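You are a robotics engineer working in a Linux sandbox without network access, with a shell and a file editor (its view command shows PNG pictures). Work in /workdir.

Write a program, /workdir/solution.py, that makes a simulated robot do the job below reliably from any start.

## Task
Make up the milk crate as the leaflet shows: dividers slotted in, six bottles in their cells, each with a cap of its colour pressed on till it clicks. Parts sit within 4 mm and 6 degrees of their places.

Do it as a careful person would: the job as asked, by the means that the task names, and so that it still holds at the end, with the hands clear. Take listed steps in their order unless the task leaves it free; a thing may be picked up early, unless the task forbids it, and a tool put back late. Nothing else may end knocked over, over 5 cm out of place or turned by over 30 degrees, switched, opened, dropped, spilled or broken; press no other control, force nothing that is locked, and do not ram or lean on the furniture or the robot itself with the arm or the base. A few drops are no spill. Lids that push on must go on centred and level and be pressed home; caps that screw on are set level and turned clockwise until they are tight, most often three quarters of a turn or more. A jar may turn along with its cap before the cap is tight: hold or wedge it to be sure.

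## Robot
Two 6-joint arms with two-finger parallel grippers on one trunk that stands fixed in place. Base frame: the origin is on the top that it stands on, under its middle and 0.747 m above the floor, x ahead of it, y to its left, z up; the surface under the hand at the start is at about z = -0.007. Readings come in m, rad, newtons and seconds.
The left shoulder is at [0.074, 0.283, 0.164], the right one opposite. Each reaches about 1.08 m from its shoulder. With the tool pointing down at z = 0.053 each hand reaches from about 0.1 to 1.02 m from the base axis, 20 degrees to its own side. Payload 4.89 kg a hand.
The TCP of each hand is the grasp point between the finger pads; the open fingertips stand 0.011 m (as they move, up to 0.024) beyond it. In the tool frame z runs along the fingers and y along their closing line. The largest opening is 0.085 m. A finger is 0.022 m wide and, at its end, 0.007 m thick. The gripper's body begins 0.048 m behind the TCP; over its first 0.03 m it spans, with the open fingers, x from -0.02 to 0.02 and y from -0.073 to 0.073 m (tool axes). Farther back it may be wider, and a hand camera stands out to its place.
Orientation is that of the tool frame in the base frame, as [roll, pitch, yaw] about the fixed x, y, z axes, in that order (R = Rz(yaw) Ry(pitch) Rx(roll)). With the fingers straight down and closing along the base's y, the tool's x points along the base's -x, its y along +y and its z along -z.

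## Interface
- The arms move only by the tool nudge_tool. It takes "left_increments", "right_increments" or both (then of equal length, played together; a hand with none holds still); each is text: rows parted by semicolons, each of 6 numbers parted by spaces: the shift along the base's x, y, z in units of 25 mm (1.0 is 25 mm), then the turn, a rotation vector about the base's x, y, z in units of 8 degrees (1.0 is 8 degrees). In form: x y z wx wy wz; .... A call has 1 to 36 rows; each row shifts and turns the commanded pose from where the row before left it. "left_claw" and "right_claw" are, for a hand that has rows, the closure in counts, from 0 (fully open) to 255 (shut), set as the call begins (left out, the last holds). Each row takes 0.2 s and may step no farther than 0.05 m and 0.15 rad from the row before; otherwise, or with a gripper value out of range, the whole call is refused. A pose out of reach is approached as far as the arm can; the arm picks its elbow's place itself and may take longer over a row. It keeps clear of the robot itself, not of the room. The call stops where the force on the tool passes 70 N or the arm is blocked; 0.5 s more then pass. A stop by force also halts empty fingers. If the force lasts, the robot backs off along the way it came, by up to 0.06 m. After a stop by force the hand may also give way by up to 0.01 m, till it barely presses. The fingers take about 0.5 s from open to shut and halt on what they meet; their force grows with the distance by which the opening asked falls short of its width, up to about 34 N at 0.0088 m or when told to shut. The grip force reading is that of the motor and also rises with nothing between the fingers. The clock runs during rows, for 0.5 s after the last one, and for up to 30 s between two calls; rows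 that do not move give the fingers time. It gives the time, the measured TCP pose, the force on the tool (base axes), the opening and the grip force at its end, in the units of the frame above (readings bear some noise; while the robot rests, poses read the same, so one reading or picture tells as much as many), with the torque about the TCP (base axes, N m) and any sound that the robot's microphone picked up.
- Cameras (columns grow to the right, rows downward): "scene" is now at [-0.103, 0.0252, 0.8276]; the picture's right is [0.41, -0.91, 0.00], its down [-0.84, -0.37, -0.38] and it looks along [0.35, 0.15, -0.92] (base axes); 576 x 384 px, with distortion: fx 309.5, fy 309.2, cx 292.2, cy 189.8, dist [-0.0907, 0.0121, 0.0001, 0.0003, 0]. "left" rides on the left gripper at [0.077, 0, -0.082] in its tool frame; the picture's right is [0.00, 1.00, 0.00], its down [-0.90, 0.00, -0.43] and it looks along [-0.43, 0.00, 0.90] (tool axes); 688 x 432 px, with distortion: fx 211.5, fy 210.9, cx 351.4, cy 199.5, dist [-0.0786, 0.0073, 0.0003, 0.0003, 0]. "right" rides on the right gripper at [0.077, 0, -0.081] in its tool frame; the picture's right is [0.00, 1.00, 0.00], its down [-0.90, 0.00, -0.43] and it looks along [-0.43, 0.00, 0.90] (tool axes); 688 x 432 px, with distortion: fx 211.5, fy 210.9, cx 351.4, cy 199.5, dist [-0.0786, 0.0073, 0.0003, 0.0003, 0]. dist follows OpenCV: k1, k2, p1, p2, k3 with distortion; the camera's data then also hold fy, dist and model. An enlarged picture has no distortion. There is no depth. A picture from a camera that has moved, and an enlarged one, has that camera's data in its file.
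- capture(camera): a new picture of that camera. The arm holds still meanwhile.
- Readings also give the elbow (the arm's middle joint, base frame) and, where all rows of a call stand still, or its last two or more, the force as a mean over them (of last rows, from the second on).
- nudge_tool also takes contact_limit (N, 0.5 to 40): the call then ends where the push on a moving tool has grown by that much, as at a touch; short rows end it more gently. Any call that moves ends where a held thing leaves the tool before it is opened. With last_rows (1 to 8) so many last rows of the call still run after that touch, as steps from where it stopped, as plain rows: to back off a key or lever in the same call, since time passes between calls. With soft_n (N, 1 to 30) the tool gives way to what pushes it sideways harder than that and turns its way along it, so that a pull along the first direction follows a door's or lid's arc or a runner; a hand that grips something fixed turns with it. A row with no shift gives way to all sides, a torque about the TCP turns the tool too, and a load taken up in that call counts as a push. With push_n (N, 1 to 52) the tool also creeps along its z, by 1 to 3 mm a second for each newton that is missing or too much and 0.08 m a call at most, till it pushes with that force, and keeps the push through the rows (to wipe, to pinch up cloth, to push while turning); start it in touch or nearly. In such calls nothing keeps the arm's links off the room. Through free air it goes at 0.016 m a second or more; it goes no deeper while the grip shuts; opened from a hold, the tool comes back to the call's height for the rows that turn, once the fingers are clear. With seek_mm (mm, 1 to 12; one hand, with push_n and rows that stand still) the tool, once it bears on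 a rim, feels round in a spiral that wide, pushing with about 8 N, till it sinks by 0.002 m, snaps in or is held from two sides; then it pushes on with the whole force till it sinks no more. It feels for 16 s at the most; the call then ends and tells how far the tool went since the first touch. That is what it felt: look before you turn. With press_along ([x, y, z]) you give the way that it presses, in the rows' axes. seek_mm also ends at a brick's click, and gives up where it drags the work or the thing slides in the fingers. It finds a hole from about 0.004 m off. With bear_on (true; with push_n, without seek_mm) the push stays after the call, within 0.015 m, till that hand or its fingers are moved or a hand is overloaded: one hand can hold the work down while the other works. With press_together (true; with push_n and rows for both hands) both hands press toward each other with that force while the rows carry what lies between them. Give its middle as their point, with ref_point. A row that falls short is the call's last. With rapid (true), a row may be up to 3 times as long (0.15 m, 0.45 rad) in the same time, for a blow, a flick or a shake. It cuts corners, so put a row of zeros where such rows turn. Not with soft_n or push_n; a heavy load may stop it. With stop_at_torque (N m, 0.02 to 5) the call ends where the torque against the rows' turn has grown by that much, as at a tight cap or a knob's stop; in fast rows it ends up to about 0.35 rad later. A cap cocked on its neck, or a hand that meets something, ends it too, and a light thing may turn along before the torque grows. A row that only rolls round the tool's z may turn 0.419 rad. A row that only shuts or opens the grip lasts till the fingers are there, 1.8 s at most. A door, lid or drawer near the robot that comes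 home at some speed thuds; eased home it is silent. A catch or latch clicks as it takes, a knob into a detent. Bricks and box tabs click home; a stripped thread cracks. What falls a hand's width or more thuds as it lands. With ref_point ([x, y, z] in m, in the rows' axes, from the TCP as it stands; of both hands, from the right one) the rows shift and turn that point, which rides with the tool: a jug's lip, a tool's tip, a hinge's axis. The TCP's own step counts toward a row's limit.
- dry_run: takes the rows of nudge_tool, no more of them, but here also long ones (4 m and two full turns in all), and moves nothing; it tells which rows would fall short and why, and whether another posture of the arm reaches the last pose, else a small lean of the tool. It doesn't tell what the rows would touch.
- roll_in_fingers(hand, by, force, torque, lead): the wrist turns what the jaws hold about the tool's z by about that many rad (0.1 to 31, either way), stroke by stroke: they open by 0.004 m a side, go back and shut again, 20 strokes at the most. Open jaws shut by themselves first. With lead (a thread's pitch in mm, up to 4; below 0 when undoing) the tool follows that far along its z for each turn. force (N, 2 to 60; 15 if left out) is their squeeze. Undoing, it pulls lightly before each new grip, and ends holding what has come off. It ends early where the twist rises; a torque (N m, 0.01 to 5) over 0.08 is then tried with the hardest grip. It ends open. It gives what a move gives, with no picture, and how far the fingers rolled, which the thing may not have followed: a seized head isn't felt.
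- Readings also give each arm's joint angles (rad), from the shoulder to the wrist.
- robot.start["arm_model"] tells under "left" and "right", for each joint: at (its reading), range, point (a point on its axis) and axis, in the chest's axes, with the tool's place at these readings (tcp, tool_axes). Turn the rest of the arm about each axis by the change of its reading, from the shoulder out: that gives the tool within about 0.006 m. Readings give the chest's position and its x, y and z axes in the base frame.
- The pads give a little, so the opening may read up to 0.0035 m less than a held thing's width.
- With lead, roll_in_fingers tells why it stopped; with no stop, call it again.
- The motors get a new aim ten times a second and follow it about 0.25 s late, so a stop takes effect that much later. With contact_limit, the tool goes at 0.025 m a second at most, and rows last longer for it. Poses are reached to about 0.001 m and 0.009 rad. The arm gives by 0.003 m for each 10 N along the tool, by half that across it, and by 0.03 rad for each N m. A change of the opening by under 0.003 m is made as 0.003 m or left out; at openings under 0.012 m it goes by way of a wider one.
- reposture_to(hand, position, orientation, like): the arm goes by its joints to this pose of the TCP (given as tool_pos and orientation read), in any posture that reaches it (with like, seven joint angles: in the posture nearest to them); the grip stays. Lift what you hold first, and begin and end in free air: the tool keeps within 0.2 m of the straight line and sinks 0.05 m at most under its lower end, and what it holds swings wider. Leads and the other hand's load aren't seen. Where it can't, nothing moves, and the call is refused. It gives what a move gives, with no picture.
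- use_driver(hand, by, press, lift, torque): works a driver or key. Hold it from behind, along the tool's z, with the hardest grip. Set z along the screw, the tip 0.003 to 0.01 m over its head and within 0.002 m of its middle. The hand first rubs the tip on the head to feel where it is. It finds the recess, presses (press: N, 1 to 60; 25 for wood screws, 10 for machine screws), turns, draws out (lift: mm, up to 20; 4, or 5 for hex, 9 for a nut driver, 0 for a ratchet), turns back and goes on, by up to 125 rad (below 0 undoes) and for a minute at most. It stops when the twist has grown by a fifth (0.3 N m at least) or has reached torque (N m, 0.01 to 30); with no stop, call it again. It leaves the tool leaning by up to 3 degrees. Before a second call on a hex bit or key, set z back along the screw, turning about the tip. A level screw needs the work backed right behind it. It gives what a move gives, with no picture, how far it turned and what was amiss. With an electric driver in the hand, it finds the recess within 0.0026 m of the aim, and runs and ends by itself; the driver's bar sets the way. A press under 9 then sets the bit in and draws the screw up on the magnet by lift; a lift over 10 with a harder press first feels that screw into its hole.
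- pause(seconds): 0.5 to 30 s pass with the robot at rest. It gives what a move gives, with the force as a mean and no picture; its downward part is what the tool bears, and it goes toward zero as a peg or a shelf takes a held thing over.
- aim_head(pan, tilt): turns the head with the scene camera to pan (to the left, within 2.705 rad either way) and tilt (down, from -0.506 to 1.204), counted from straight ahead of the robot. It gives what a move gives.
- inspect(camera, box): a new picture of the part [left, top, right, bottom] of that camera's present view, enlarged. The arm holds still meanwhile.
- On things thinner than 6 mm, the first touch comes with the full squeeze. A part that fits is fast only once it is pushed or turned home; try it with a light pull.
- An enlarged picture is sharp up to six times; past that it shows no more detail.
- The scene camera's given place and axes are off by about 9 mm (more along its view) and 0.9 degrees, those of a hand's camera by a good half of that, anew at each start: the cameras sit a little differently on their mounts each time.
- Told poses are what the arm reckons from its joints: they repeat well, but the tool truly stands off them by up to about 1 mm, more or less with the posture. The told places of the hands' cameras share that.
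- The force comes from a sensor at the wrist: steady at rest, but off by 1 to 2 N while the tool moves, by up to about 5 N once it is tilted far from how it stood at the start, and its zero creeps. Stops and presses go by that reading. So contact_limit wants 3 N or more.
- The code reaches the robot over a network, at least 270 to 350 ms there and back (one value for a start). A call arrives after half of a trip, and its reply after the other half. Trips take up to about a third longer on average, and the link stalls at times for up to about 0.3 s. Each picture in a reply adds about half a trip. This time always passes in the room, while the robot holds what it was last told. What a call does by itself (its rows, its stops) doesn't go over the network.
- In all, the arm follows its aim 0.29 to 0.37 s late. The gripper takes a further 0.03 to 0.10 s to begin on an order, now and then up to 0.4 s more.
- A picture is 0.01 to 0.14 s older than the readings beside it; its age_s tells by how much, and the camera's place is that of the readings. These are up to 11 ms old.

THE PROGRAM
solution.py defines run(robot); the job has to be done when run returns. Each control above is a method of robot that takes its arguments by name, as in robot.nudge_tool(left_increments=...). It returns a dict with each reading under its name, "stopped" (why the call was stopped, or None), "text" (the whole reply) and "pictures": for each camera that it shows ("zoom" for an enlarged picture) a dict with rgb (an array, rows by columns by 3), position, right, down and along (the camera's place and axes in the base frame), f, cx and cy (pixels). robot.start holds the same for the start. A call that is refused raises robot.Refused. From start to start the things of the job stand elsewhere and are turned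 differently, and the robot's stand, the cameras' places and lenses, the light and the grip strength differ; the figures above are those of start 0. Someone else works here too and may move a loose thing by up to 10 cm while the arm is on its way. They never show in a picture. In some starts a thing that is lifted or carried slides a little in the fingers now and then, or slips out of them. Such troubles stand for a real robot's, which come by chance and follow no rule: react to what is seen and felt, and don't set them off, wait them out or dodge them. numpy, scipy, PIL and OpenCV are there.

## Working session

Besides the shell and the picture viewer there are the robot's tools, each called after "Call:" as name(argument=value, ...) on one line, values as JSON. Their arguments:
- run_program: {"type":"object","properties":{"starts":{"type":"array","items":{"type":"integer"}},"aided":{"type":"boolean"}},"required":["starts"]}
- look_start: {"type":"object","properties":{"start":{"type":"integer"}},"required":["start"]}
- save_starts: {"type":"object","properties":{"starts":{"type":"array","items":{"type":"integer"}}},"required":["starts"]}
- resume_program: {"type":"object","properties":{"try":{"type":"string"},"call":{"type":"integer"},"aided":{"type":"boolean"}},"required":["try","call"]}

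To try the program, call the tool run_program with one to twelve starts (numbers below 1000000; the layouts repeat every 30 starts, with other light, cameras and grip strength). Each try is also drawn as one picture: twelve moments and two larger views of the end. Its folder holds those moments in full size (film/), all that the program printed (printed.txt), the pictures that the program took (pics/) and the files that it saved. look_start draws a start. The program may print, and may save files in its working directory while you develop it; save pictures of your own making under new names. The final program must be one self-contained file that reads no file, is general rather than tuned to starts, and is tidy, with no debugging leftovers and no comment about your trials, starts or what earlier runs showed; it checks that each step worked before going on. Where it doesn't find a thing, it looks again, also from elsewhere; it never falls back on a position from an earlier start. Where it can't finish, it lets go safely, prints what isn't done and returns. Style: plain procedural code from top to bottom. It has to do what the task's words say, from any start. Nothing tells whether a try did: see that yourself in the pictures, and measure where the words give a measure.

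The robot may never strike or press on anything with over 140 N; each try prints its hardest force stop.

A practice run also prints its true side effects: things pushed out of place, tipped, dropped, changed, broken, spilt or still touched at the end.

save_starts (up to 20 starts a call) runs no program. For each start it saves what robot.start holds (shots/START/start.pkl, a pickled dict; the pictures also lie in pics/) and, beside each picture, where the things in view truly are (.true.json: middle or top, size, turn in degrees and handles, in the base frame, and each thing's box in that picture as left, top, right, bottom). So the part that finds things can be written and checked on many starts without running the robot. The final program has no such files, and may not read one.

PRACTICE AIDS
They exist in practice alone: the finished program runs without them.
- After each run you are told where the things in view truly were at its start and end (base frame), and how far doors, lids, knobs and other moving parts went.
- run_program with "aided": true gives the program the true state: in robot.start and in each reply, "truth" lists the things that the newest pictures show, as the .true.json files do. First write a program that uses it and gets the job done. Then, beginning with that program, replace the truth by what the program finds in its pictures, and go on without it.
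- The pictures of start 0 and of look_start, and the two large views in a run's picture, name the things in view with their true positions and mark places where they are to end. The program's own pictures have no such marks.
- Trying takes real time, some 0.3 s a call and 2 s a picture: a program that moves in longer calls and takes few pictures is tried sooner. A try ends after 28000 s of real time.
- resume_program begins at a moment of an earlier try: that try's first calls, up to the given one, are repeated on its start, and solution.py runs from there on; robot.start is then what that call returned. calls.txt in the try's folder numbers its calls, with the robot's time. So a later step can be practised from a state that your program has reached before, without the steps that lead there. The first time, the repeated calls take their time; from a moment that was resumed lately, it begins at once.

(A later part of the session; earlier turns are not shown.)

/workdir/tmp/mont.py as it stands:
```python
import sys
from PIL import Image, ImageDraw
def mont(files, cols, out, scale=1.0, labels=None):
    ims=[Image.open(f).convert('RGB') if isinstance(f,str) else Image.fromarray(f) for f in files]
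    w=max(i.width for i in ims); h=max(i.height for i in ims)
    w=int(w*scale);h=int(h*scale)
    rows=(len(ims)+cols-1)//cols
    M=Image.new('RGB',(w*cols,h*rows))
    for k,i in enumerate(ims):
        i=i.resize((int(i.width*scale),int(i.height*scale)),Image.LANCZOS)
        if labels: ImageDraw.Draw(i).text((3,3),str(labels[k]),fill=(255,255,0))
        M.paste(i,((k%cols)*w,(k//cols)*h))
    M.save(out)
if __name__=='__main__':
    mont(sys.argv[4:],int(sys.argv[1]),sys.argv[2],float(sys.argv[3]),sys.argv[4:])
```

View /workdir/tmp/m1.png

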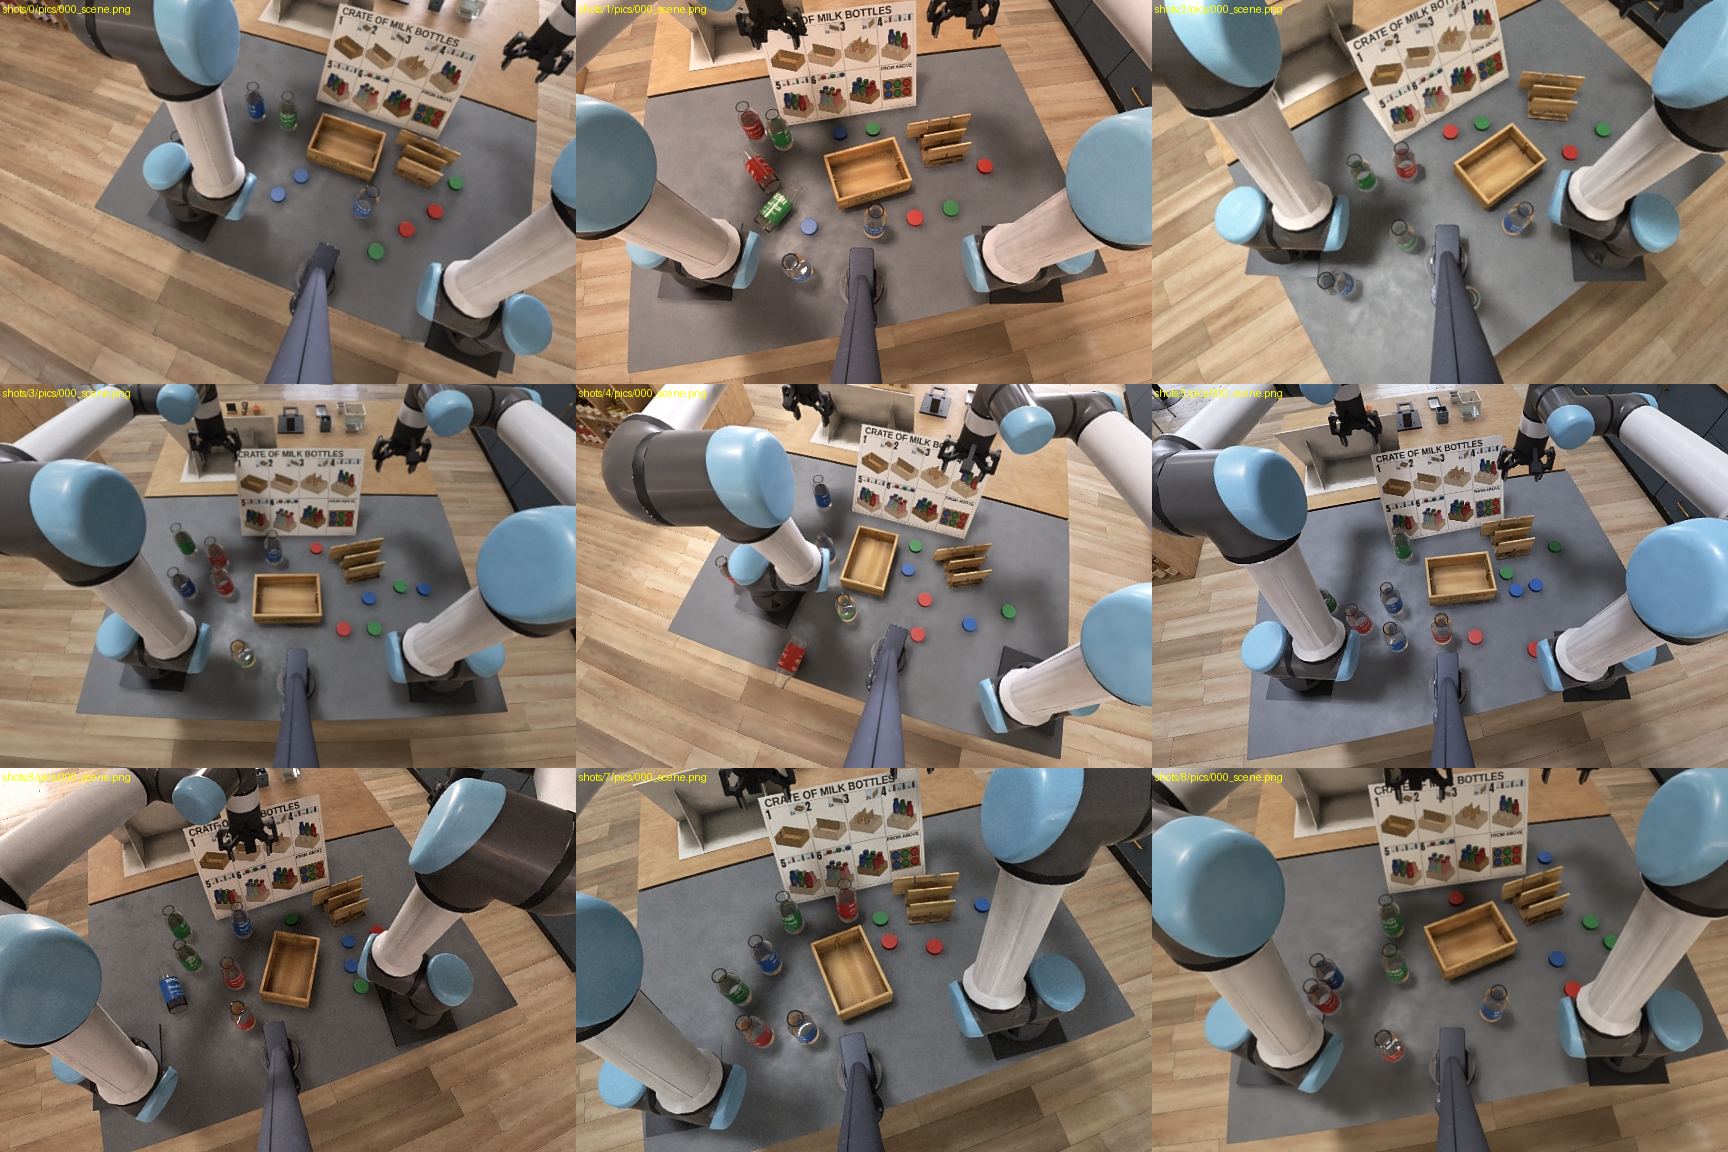

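View /workdir/tmp/m2.png

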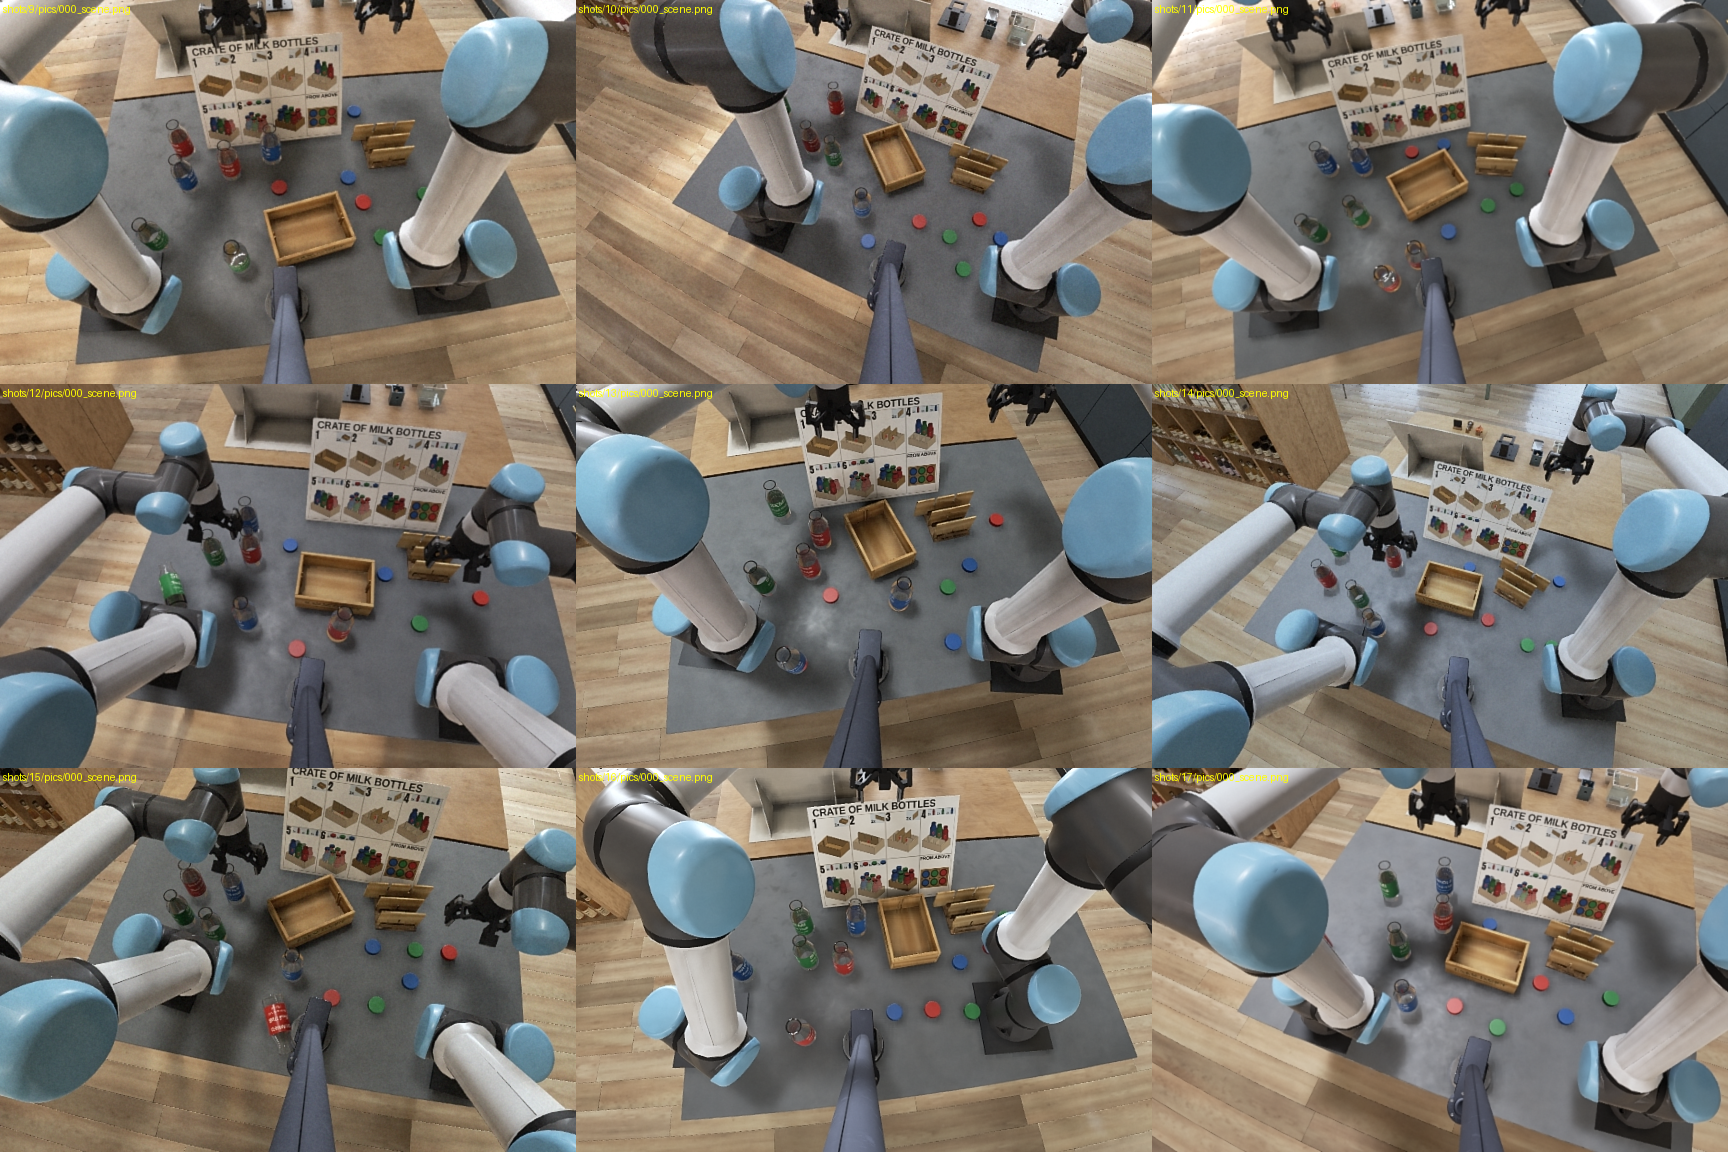

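View /workdir/tmp/m3.png

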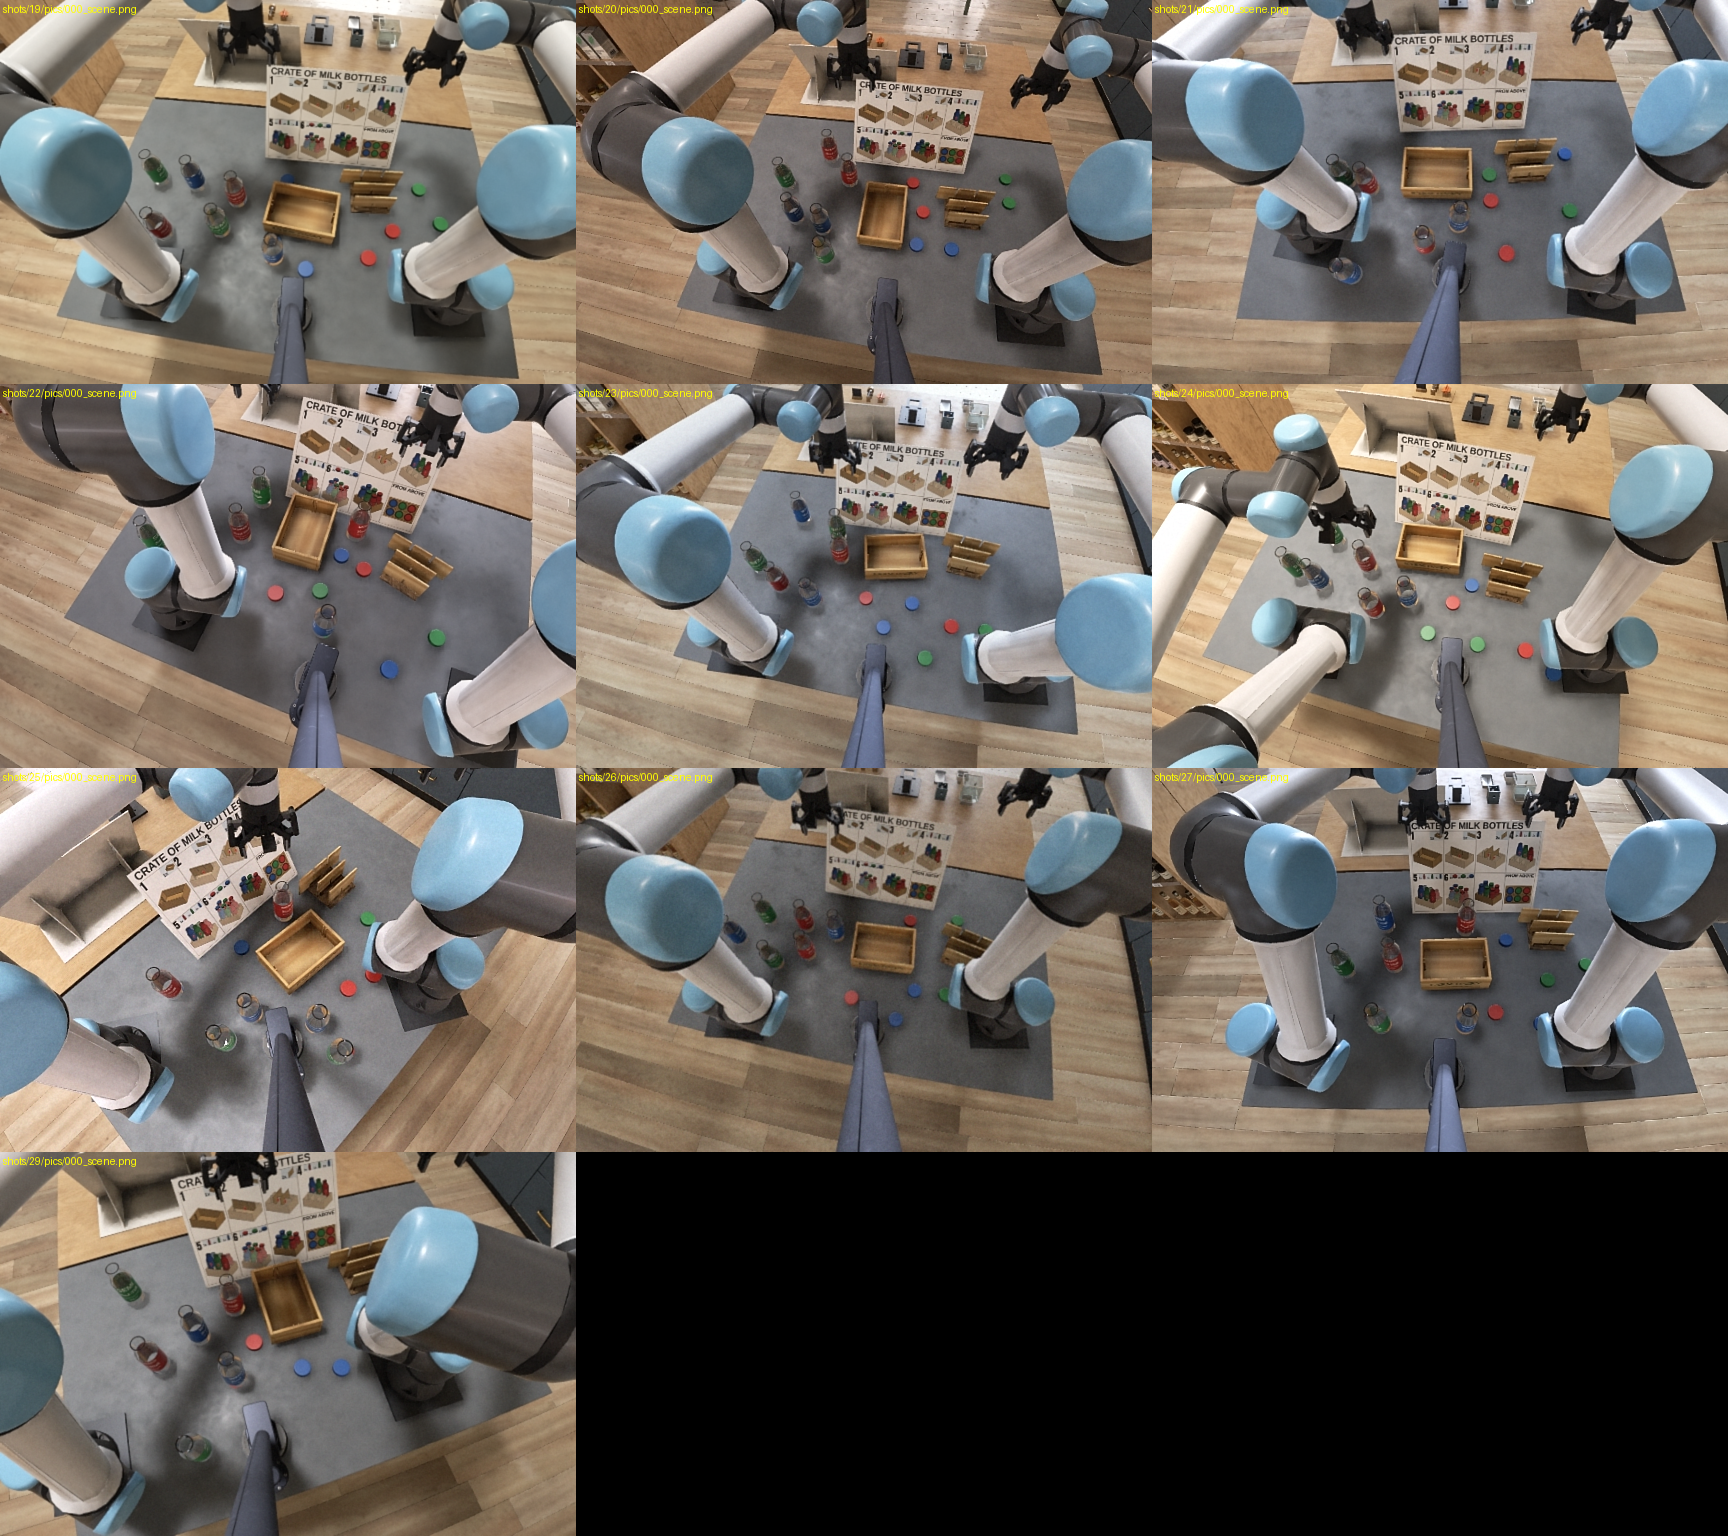

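```bash
cd /workdir; python3 - <<'E'
import json,glob,os,pickle
for s in range(30):
    if not os.path.exists(f'shots/{s}/start.pkl'): continue
    th={}
    for c in ['scene','left','right']:
        for t in json.load(open(f'shots/{s}/pics/000_{c}.true.json'))['things']:
            th[(t['name'],tuple(t['centre']))]=t
    for k,t in sorted(th.items()):
        if t['tilt']!=0 or set(t)-{'name','centre','size','yaw','tilt','foot_top_z','box'}: print(s,t)
E
```

```text
1 {'name': 'semi-skimmed milk bottle', 'centre': [0.201, 0.221, 0.022], 'size': [0.056, 0.056, 0.146], 'yaw': 55.0, 'tilt': 90, 'foot_top_z': [-0.012, 0.056], 'box': [591, -39, 659, 6]}
1 {'name': 'skimmed milk bottle', 'centre': [0.31, 0.292, 0.022], 'size': [0.056, 0.056, 0.146], 'yaw': 131.0, 'tilt': 90, 'foot_top_z': [-0.007, 0.051], 'box': [616, -33, 690, 80]}
4 {'name': 'skimmed milk bottle', 'centre': [-0.125, 0.259, 0.021], 'size': [0.056, 0.056, 0.146], 'yaw': 90.0, 'tilt': 90, 'foot_top_z': [-0.014, 0.056]}
6 {'name': 'whole milk bottle', 'centre': [0.254, 0.279, 0.019], 'size': [0.056, 0.056, 0.146], 'yaw': -74.0, 'tilt': 90, 'foot_top_z': [-0.02, 0.058]}
12 {'name': 'semi-skimmed milk bottle', 'centre': [0.224, 0.421, 0.025], 'size': [0.056, 0.056, 0.146], 'yaw': -56.0, 'tilt': 91, 'foot_top_z': [-0.01, 0.06]}
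15 {'name': 'skimmed milk bottle', 'centre': [-0.001, 0.085, 0.02], 'size': [0.056, 0.056, 0.146], 'yaw': 121.0, 'tilt': 90, 'foot_top_z': [-0.013, 0.054]}
```

```bash
cd /workdir; cat > solution.py <<'E'
import numpy as np, time
def run(robot):
    print([a for a in dir(robot) if not a.startswith('_')])
    print(robot.start.get('truth'))
    for box in ([315,0,485,140],[300,100,395,190],[385,115,475,200],[235,70,315,140],[330,170,450,270]):
        t=time.time()
        r=robot.inspect(camera='scene',box=box)
        print(time.time()-t, r['text'], {k:(v if k!='rgb' else v.shape) for k,v in r['pictures']['zoom'].items()}, list(r.keys()))
    r=robot.inspect(camera='left',box=[0,90,320,280])
    r=robot.inspect(camera='right',box=[400,80,688,330])
    t=time.time()
    r=robot.nudge_tool(left_increments='0 0 1 0 0 0;0 0 1 0 0 0')
    print(time.time()-t,r['text'],list(r.keys()),list(r['pictures'].keys()))
    r=robot.dry_run(left_increments='-20 -10 0 0 0 0;-10 0 -8 0 0 0')
    print(r)
    r=robot.aim_head(pan=0,tilt=1.2)
    print(r['text'],list(r['pictures'].keys()))
    r=robot.capture(camera='left')
    print(r['text'],list(r.keys()))
E
```

```text
(no output)
```

Call:
run_program(starts=[0], aided=true)

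```text
start 0: the program ran to its end; ended at 8 s after 11 calls; force stops 0; side effects: none; picture: runs/003_start0/film.png
truly, at the start (base frame, m): milk crate middle [0.395, 0.071, 0.026], turned -86.0 degrees; long divider middle [0.49, -0.156, 0.038], turned -92.0 degrees; short divider middle [0.4, -0.153, 0.038], turned -92.0 degrees; short divider middle [0.445, -0.154, 0.038], turned -92.0 degrees; whole milk bottle middle [0.401, 0.381, 0.066], turned -32.0 degrees; whole milk bottle middle [0.234, -0.042, 0.066], turned -14.0 degrees; semi-skimmed milk bottle middle [0.411, 0.273, 0.066], turned -160.0 degrees; semi-skimmed milk bottle middle [0.165, 0.49, 0.066], turned 68.0 degrees; skimmed milk bottle middle [0.355, 0.501, 0.066], turned 163.0 degrees; blue bottle cap middle [0.174, 0.195, 0.0], turned -27.0 degrees; blue bottle cap middle [0.256, 0.158, 0.0], turned -173.0 degrees; green bottle cap middle [0.436, -0.279, 0.0], turned -30.0 degrees; green bottle cap middle [0.135, -0.122, 0.0], turned 75.0 degrees; red bottle cap middle [0.232, -0.181, 0.0], turned -94.0 degrees; red bottle cap middle [0.319, -0.243, 0.0], turned 157.0 degrees; divider rack middle [0.445, -0.154, 0.005], turned -92.0 degrees
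truly, at the end (base frame, m): milk crate middle [0.395, 0.071, 0.026], turned -86.0 degrees; long divider middle [0.49, -0.156, 0.038], turned -92.0 degrees; short divider middle [0.4, -0.153, 0.038], turned -92.0 degrees; short divider middle [0.445, -0.154, 0.038], turned -92.0 degrees; whole milk bottle middle [0.401, 0.381, 0.066], turned -32.0 degrees; whole milk bottle middle [0.234, -0.042, 0.066], turned -14.0 degrees; semi-skimmed milk bottle middle [0.411, 0.273, 0.066], turned -160.0 degrees; semi-skimmed milk bottle middle [0.165, 0.49, 0.066], turned 68.0 degrees; skimmed milk bottle middle [0.355, 0.501, 0.066], turned 163.0 degrees; skimmed milk bottle middle [0.228, 0.405, 0.066], turned 131.0 degrees; blue bottle cap middle [0.174, 0.195, 0.0], turned -27.0 degrees; blue bottle cap middle [0.256, 0.158, 0.0], turned -173.0 degrees; green bottle cap middle [0.436, -0.279, 0.0], turned -30.0 degrees; green bottle cap middle [0.135, -0.122, 0.0], turned 75.0 degrees; red bottle cap middle [0.232, -0.181, 0.0], turned -94.0 degrees; red bottle cap middle [0.319, -0.243, 0.0], turned 157.0 degrees
'tilt': 0, 'foot_top_z': [-0.007, 0.139]}, {'name': 'whole milk bottle', 'centre': [0.234, -0.042, 0.066], 'size': [0.056, 0.056, 0.146], 'yaw': -14.0, 'tilt': 0, 'foot_top_z': [-0.007, 0.139]}, {'name': 'semi-skimmed milk bottle', 'centre': [0.411, 0.273, 0.066], 'size': [0.056, 0.056, 0.146], 'yaw': -160.0, 'tilt': 0, 'foot_top_z': [-0.007, 0.139]}, {'name': 'semi-skimmed milk bottle', 'centre': [0.165, 0.49, 0.066], 'size': [0.056, 0.056, 0.146], 'yaw': 68.0, 'tilt': 0, 'foot_top_z': [-0.007, 0.139]}, {'name': 'skimmed milk bottle', 'centre': [0.355, 0.501, 0.066], 'size': [0.056, 0.056, 0.146], 'yaw': 163.0, 'tilt': 0, 'foot_top_z': [-0.007, 0.139]}, {'name':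 'blue bottle cap', 'centre': [0.174, 0.195, 0.0], 'size': [0.044, 0.044, 0.014], 'yaw': -27.0, 'tilt': 0, 'foot_top_z': [-0.007, 0.007]}, {'name': 'blue bottle cap', 'centre': [0.256, 0.158, 0.0], 'size': [0.044, 0.044, 0.014], 'yaw': -173.0, 'tilt': 0, 'foot_top_z': [-0.007, 0.007]}, {'name': 'green bottle cap', 'centre': [0.436, -0.279, 0.0], 'size': [0.044, 0.044, 0.014], 'yaw': -30.0, 'tilt': 0, 'foot_top_z': [-0.007, 0.007]}, {'name': 'green bottle cap', 'centre': [0.135, -0.122, 0.0], 'size': [0.044, 0.044, 0.014], 'yaw': 75.0, 'tilt': 0, 'foot_top_z': [-0.007, 0.007]}, {'name': 'red bottle cap', 'centre': [0.232, -0.181, 0.0], 'size': [0.044, 0.044, 0.014], 'yaw': -94.0, 'tilt': 0, 'foot_top_z': [-0.007, 0.007]}, {'name': 'red bottle cap', 'centre': [0.319, -0.243, 0.0], 'size': [0.044, 0.044, 0.014], 'yaw': 157.0, 'tilt': 0, 'foot_top_z': [-0.007, 0.007]}, {'name': 'divider rack', 'centre': [0.445, -0.154, 0.005], 'size': [0.12, 0.12, 0.024], 'yaw': -92.0, 'tilt': 0, 'foot_top_z': [-0.007, 0.017]}], 'pictures': {}}
t: 7.3
left_tool_pos: [0.6119, 0.3395, 0.391]
left_orientation: [-3.142, 0.0, 3.141]
left_force: [-0.1, 0.3, -0.1]
left_torque: [-0.03, -0.02, 0.0]
left_finger_gap: 0.0851
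left_gripper_force: 0.0
left_joint angles: [-0.098, 0.124, 0.0, 1.326, 1.45, 1.571, -0.099]
left_elbow: [0.1131, 0.418, 0.5859]
right_tool_pos: [0.6534, -0.2818, 0.2722]
right_orientation: [3.141, 0.0, 3.141]
right_force: [0.1, 0.0, 0.1]
right_torque: [0.0, 0.01, 0.0]
right_finger_gap: 0.0851
right_gripper_force: 0.0
right_joint angles: [0.007, 0.255, 0.0, 1.473, 1.728, 1.571, 0.007]
right_elbow: [0.1668, -0.4118, 0.575]
chest position: [-0.0001, -0.0, 0.1639]
chest axes: [[1.0, 0.0, 0.0], [0.0, 1.0, 0.0], [0.0, 0.0, 1.0]]
head pan, tilt: [0.0, 1.201] []
taken ['stopped', 'text', 'taken', 'truth', 'pictures']
```

```bash
cd /workdir; ls -R runs/003_start0; cut -c1-700 runs/003_start0/printed.txt; cat runs/003_start0/calls.txt; ls runs pics
```

```text
runs/003_start0:
calls.txt
film
film.png
pics
printed.txt
solution.py

runs/003_start0/film:
00_0s.png
01_0s.png
02_0s.png
03_5s.png
04_5s.png
05_5s.png
06_5s.png
07_5s.png
08_5s.png
09_8s.png
10_8s.png
11_8s.png

runs/003_start0/pics:
000_left.json
000_left.png
000_right.json
000_right.png
000_scene.json
000_scene.png
001_zoom.json
001_zoom.png
002_zoom.json
002_zoom.png
003_zoom.json
003_zoom.png
004_zoom.json
004_zoom.png
005_zoom.json
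005_zoom.png
006_zoom.json
006_zoom.png
007_zoom.json
007_zoom.png
012_left.json
012_left.png
['Refused', 'start']
[{'name': 'milk crate', 'centre': [0.395, 0.071, 0.026], 'size': [0.204, 0.14, 0.066], 'yaw': -86.0, 'tilt': 0, 'foot_top_z': [-0.007, 0.059]}, {'name': 'long divider', 'centre': [0.49, -0.156, 0.038], 'size': [0.186, 0.004, 0.074], 'yaw': -92.0, 'tilt': 0, 'foot_top_z': [0.001, 0.075]}, {'name': 'short divider', 'centre': [0.4, -0.153, 0.038], 'size': [0.122, 0.004, 0.074], 'yaw': -92.0, 'tilt': 0, 'foot_top_z': [0.001, 0.075]}, {'name': 'short divider', 'centre': [0.445, -0.154, 0.038], 'size': [0.122, 0.004, 0.074], 'yaw': -92.0, 'tilt': 0, 'foot_top_z': [0.001, 0.075]}, {'name': 'whole milk bottle', 'centre': [0.401, 0.381, 0.066], 'size': [0.056, 0.056, 0.146], 'yaw': -32.0, 'tilt': 0, 
0.5749924182891846 2.49 times; it has an f, cx and cy of its own {'position': array([-0.103 ,  0.0253,  0.8276]), 'right': array([ 0.4051, -0.9143,  0.    ]), 'down': array([-0.8449, -0.3744, -0.3821]), 'along': array([ 0.3493,  0.1548, -0.9241]), 'f': 769.6, 'cx': 1.7, 'cy': 508.2, 'age_s': 0.019, 'rgb': (384, 576, 3)} ['stopped', 'text', '2.49 times; it has an f, cx and cy of its own', 'truth', 'pictures']
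0.738842248916626 4.19 times; it has an f, cx and cy of its own {'position': array([-0.103 ,  0.0253,  0.8276]), 'right': array([ 0.4051, -0.9143,  0.    ]), 'down': array([-0.8449, -0.3744, -0.3821]), 'along': array([ 0.3493,  0.1548, -0.9241]), 'f': 1295.8, 'cx': 52.5, 'cy': 383.1, 'age_s': 0.044, 'rgb': (384, 576, 3)} ['stopped', 'text', '4.19 times; it has an f, cx and cy of its own', 'truth', 'pictures']
0.7170255184173584 4.35 times; it has an f, cx and cy of its own {'position': array([-0.103 ,  0.0253,  0.8276]), 'right': array([ 0.4051, -0.9143,  0.    ]), 'down': array([-0.8449, -0.3744, -0.3821]), 'along': array([ 0.3493,  0.1548, -0.9241]), 'f': 1345.8, 'cx': -328.2, 'cy': 338.2, 'age_s': 0.035, 'rgb': (384, 576, 3)} ['stopped', 'text', '4.35 times; it has an f, cx and cy of its own', 'truth', 'pictures']
0.7430689334869385 5.33 times; it has an f, cx and cy of its own {'position': array([-0.103 ,  0.0253,  0.8276]), 'right': array([ 0.4051, -0.9143,  0.    ]), 'down': array([-0.8449, -0.3744, -0.3821]), 'along': array([ 0.3493,  0.1548, -0.9241]), 'f': 1650.3, 'cx': 381.4, 'cy': 650.5, 'age_s': 0.023, 'rgb': (384, 576, 3)} ['stopped', 'text', '5.33 times; it has an f, cx and cy of its own', 'truth', 'pictures']
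0.6561141014099121 3.73 times; it has an f, cx and cy of its own {'position': array([-0.103 ,  0.0253,  0.8276]), 'right': array([ 0.4051, -0.9143,  0.    ]), 'down': array([-0.8449, -0.3744, -0.3821]), 'along': array([ 0.3493,  0.1548, -0.9241]), 'f': 1153.3, 'cx': -85.6, 'cy': 75.7, 'age_s': 0.015, 'rgb': (384, 576, 3)} ['stopped', 'text', '3.73 times; it has an f, cx and cy of its own', 'truth', 'pictures']
0.9793643951416016 t: 5.3
left_tool_pos: [0.6119, 0.3395, 0.391]
left_orientation: [-3.142, 0.0, 3.141]
left_force: [-0.3, 0.2, -0.7]
left_torque: [-0.02, -0.02, -0.01]
left_finger_gap: 0.0851
left_gripper_force: 0.1
left_joint angles: [-0.098, 0.122, 0.0, 1.326, 1.45, 1.571, -0.099]
left_elbow: [0.1131, 0.418, 0.5859]
right_tool_pos: [0.6534, -0.2818, 0.2722]
right_orientation: [3.141, 0.0, 3.141]
right_force: [0.0, -0.2, 0.2]
right_torque: [0.04, 0.01, 0.0]
right_finger_gap: 0.0851
right_gripper_force: 0.0
right_joint angles: [0.007, 0.255, 0.0, 1.473, 1.728, 1.571, 0.007]
right_elbow: [0.1668, -0.4118, 0.575]
left joints allow a turn about the tool's z of: [2.967, -3.142]
chest position: [-0.0001, -0.0, 0.1639]
chest axes: [[1.0, 0.0, 0.0], [0.0, 1.0, 0.0], [0.0, 0.0, 1.0]]
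head pan, tilt: [0.417, 1.178] ['stopped', 'text', 't', 'left_tool_pos', 'left_orientation', 'left_force', 'left_torque', 'left_finger_gap', 'left_gripper_force', 'left_joint angles', 'left_elbow', 'right_tool_pos', 'right_orientation', 'right_force', 'right_torque', 'right_finger_gap', 'right_gripper_force', 'right_joint angles', 'right_elbow', "left joints allow a turn about the tool's z of", 'chest position', 'chest axes', 'head pan, tilt', 'truth', 'pictures'] []
{'stopped': None, 'text': "left hand would fall short: row 2 (row 2: the arm would meet the robot's body; short by 0.14 m and 0.0 rad; another posture of the arm reaches the last pose)", 'left hand would fall short': "row 2 (row 2: the arm would meet the robot's body; short by 0.14 m and 0.0 rad; another posture of the arm reaches the last pose)", 'truth': [{'name': 'milk crate', 'centre': [0.395, 0.071, 0.026], 'size': [0.204, 0.14, 0.066], 'yaw': -86.0, 'tilt': 0, 'foot_top_z': [-0.007, 0.059]}, {'name': 'long divider', 'centre': [0.49, -0.156, 0.038], 'size': [0.186, 0.004, 0.074], 'yaw': -92.0, 'tilt': 0, 'foot_top_z': [0.001, 0.075]}, {'name': 'short divider', 'centre': [0.4, -0.153, 0.
t: 7.3
left_tool_pos: [0.6119, 0.3395, 0.391]
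left_orientation: [-3.142, 0.0, 3.141]
left_force: [-0.1, 0.3, -0.1]
left_torque: [-0.03, -0.02, 0.0]
left_finger_gap: 0.0851
left_gripper_force: 0.0
left_joint angles: [-0.098, 0.124, 0.0, 1.326, 1.45, 1.571, -0.099]
left_elbow: [0.1131, 0.418, 0.5859]
right_tool_pos: [0.6534, -0.2818, 0.2722]
right_orientation: [3.141, 0.0, 3.141]
right_force: [0.1, 0.0, 0.1]
right_torque: [0.0, 0.01, 0.0]
right_finger_gap: 0.0851
right_gripper_force: 0.0
right_joint angles: [0.007, 0.255, 0.0, 1.473, 1.728, 1.571, 0.007]
right_elbow: [0.1668, -0.4118, 0.575]
chest position: [-0.0001, -0.0, 0.1639]
chest axes: [[1.0, 0.0, 0.0], [0.0, 1.0, 0.0], [0.0, 0.0, 1.0]]
head pan, tilt: [0.0, 1.201] []
taken ['stopped', 'text', 'taken', 'truth', 'pictures']
1 0.2 s inspect
2 0.8 s inspect
3 1.3 s inspect
4 1.9 s inspect
5 2.5 s inspect
6 3.0 s inspect
7 3.6 s inspect
8 5.3 s nudge_tool
9 5.7 s dry_run
10 7.3 s aim_head
11 7.7 s capture
pics:

runs:
003_start0
```

```bash
cd /workdir; python3 tmp/mont.py 2 tmp/m1.png 1.3 runs/003_start0/pics/00{1,2,3,4,5,7}_zoom.png
```

```text
(no output)
```

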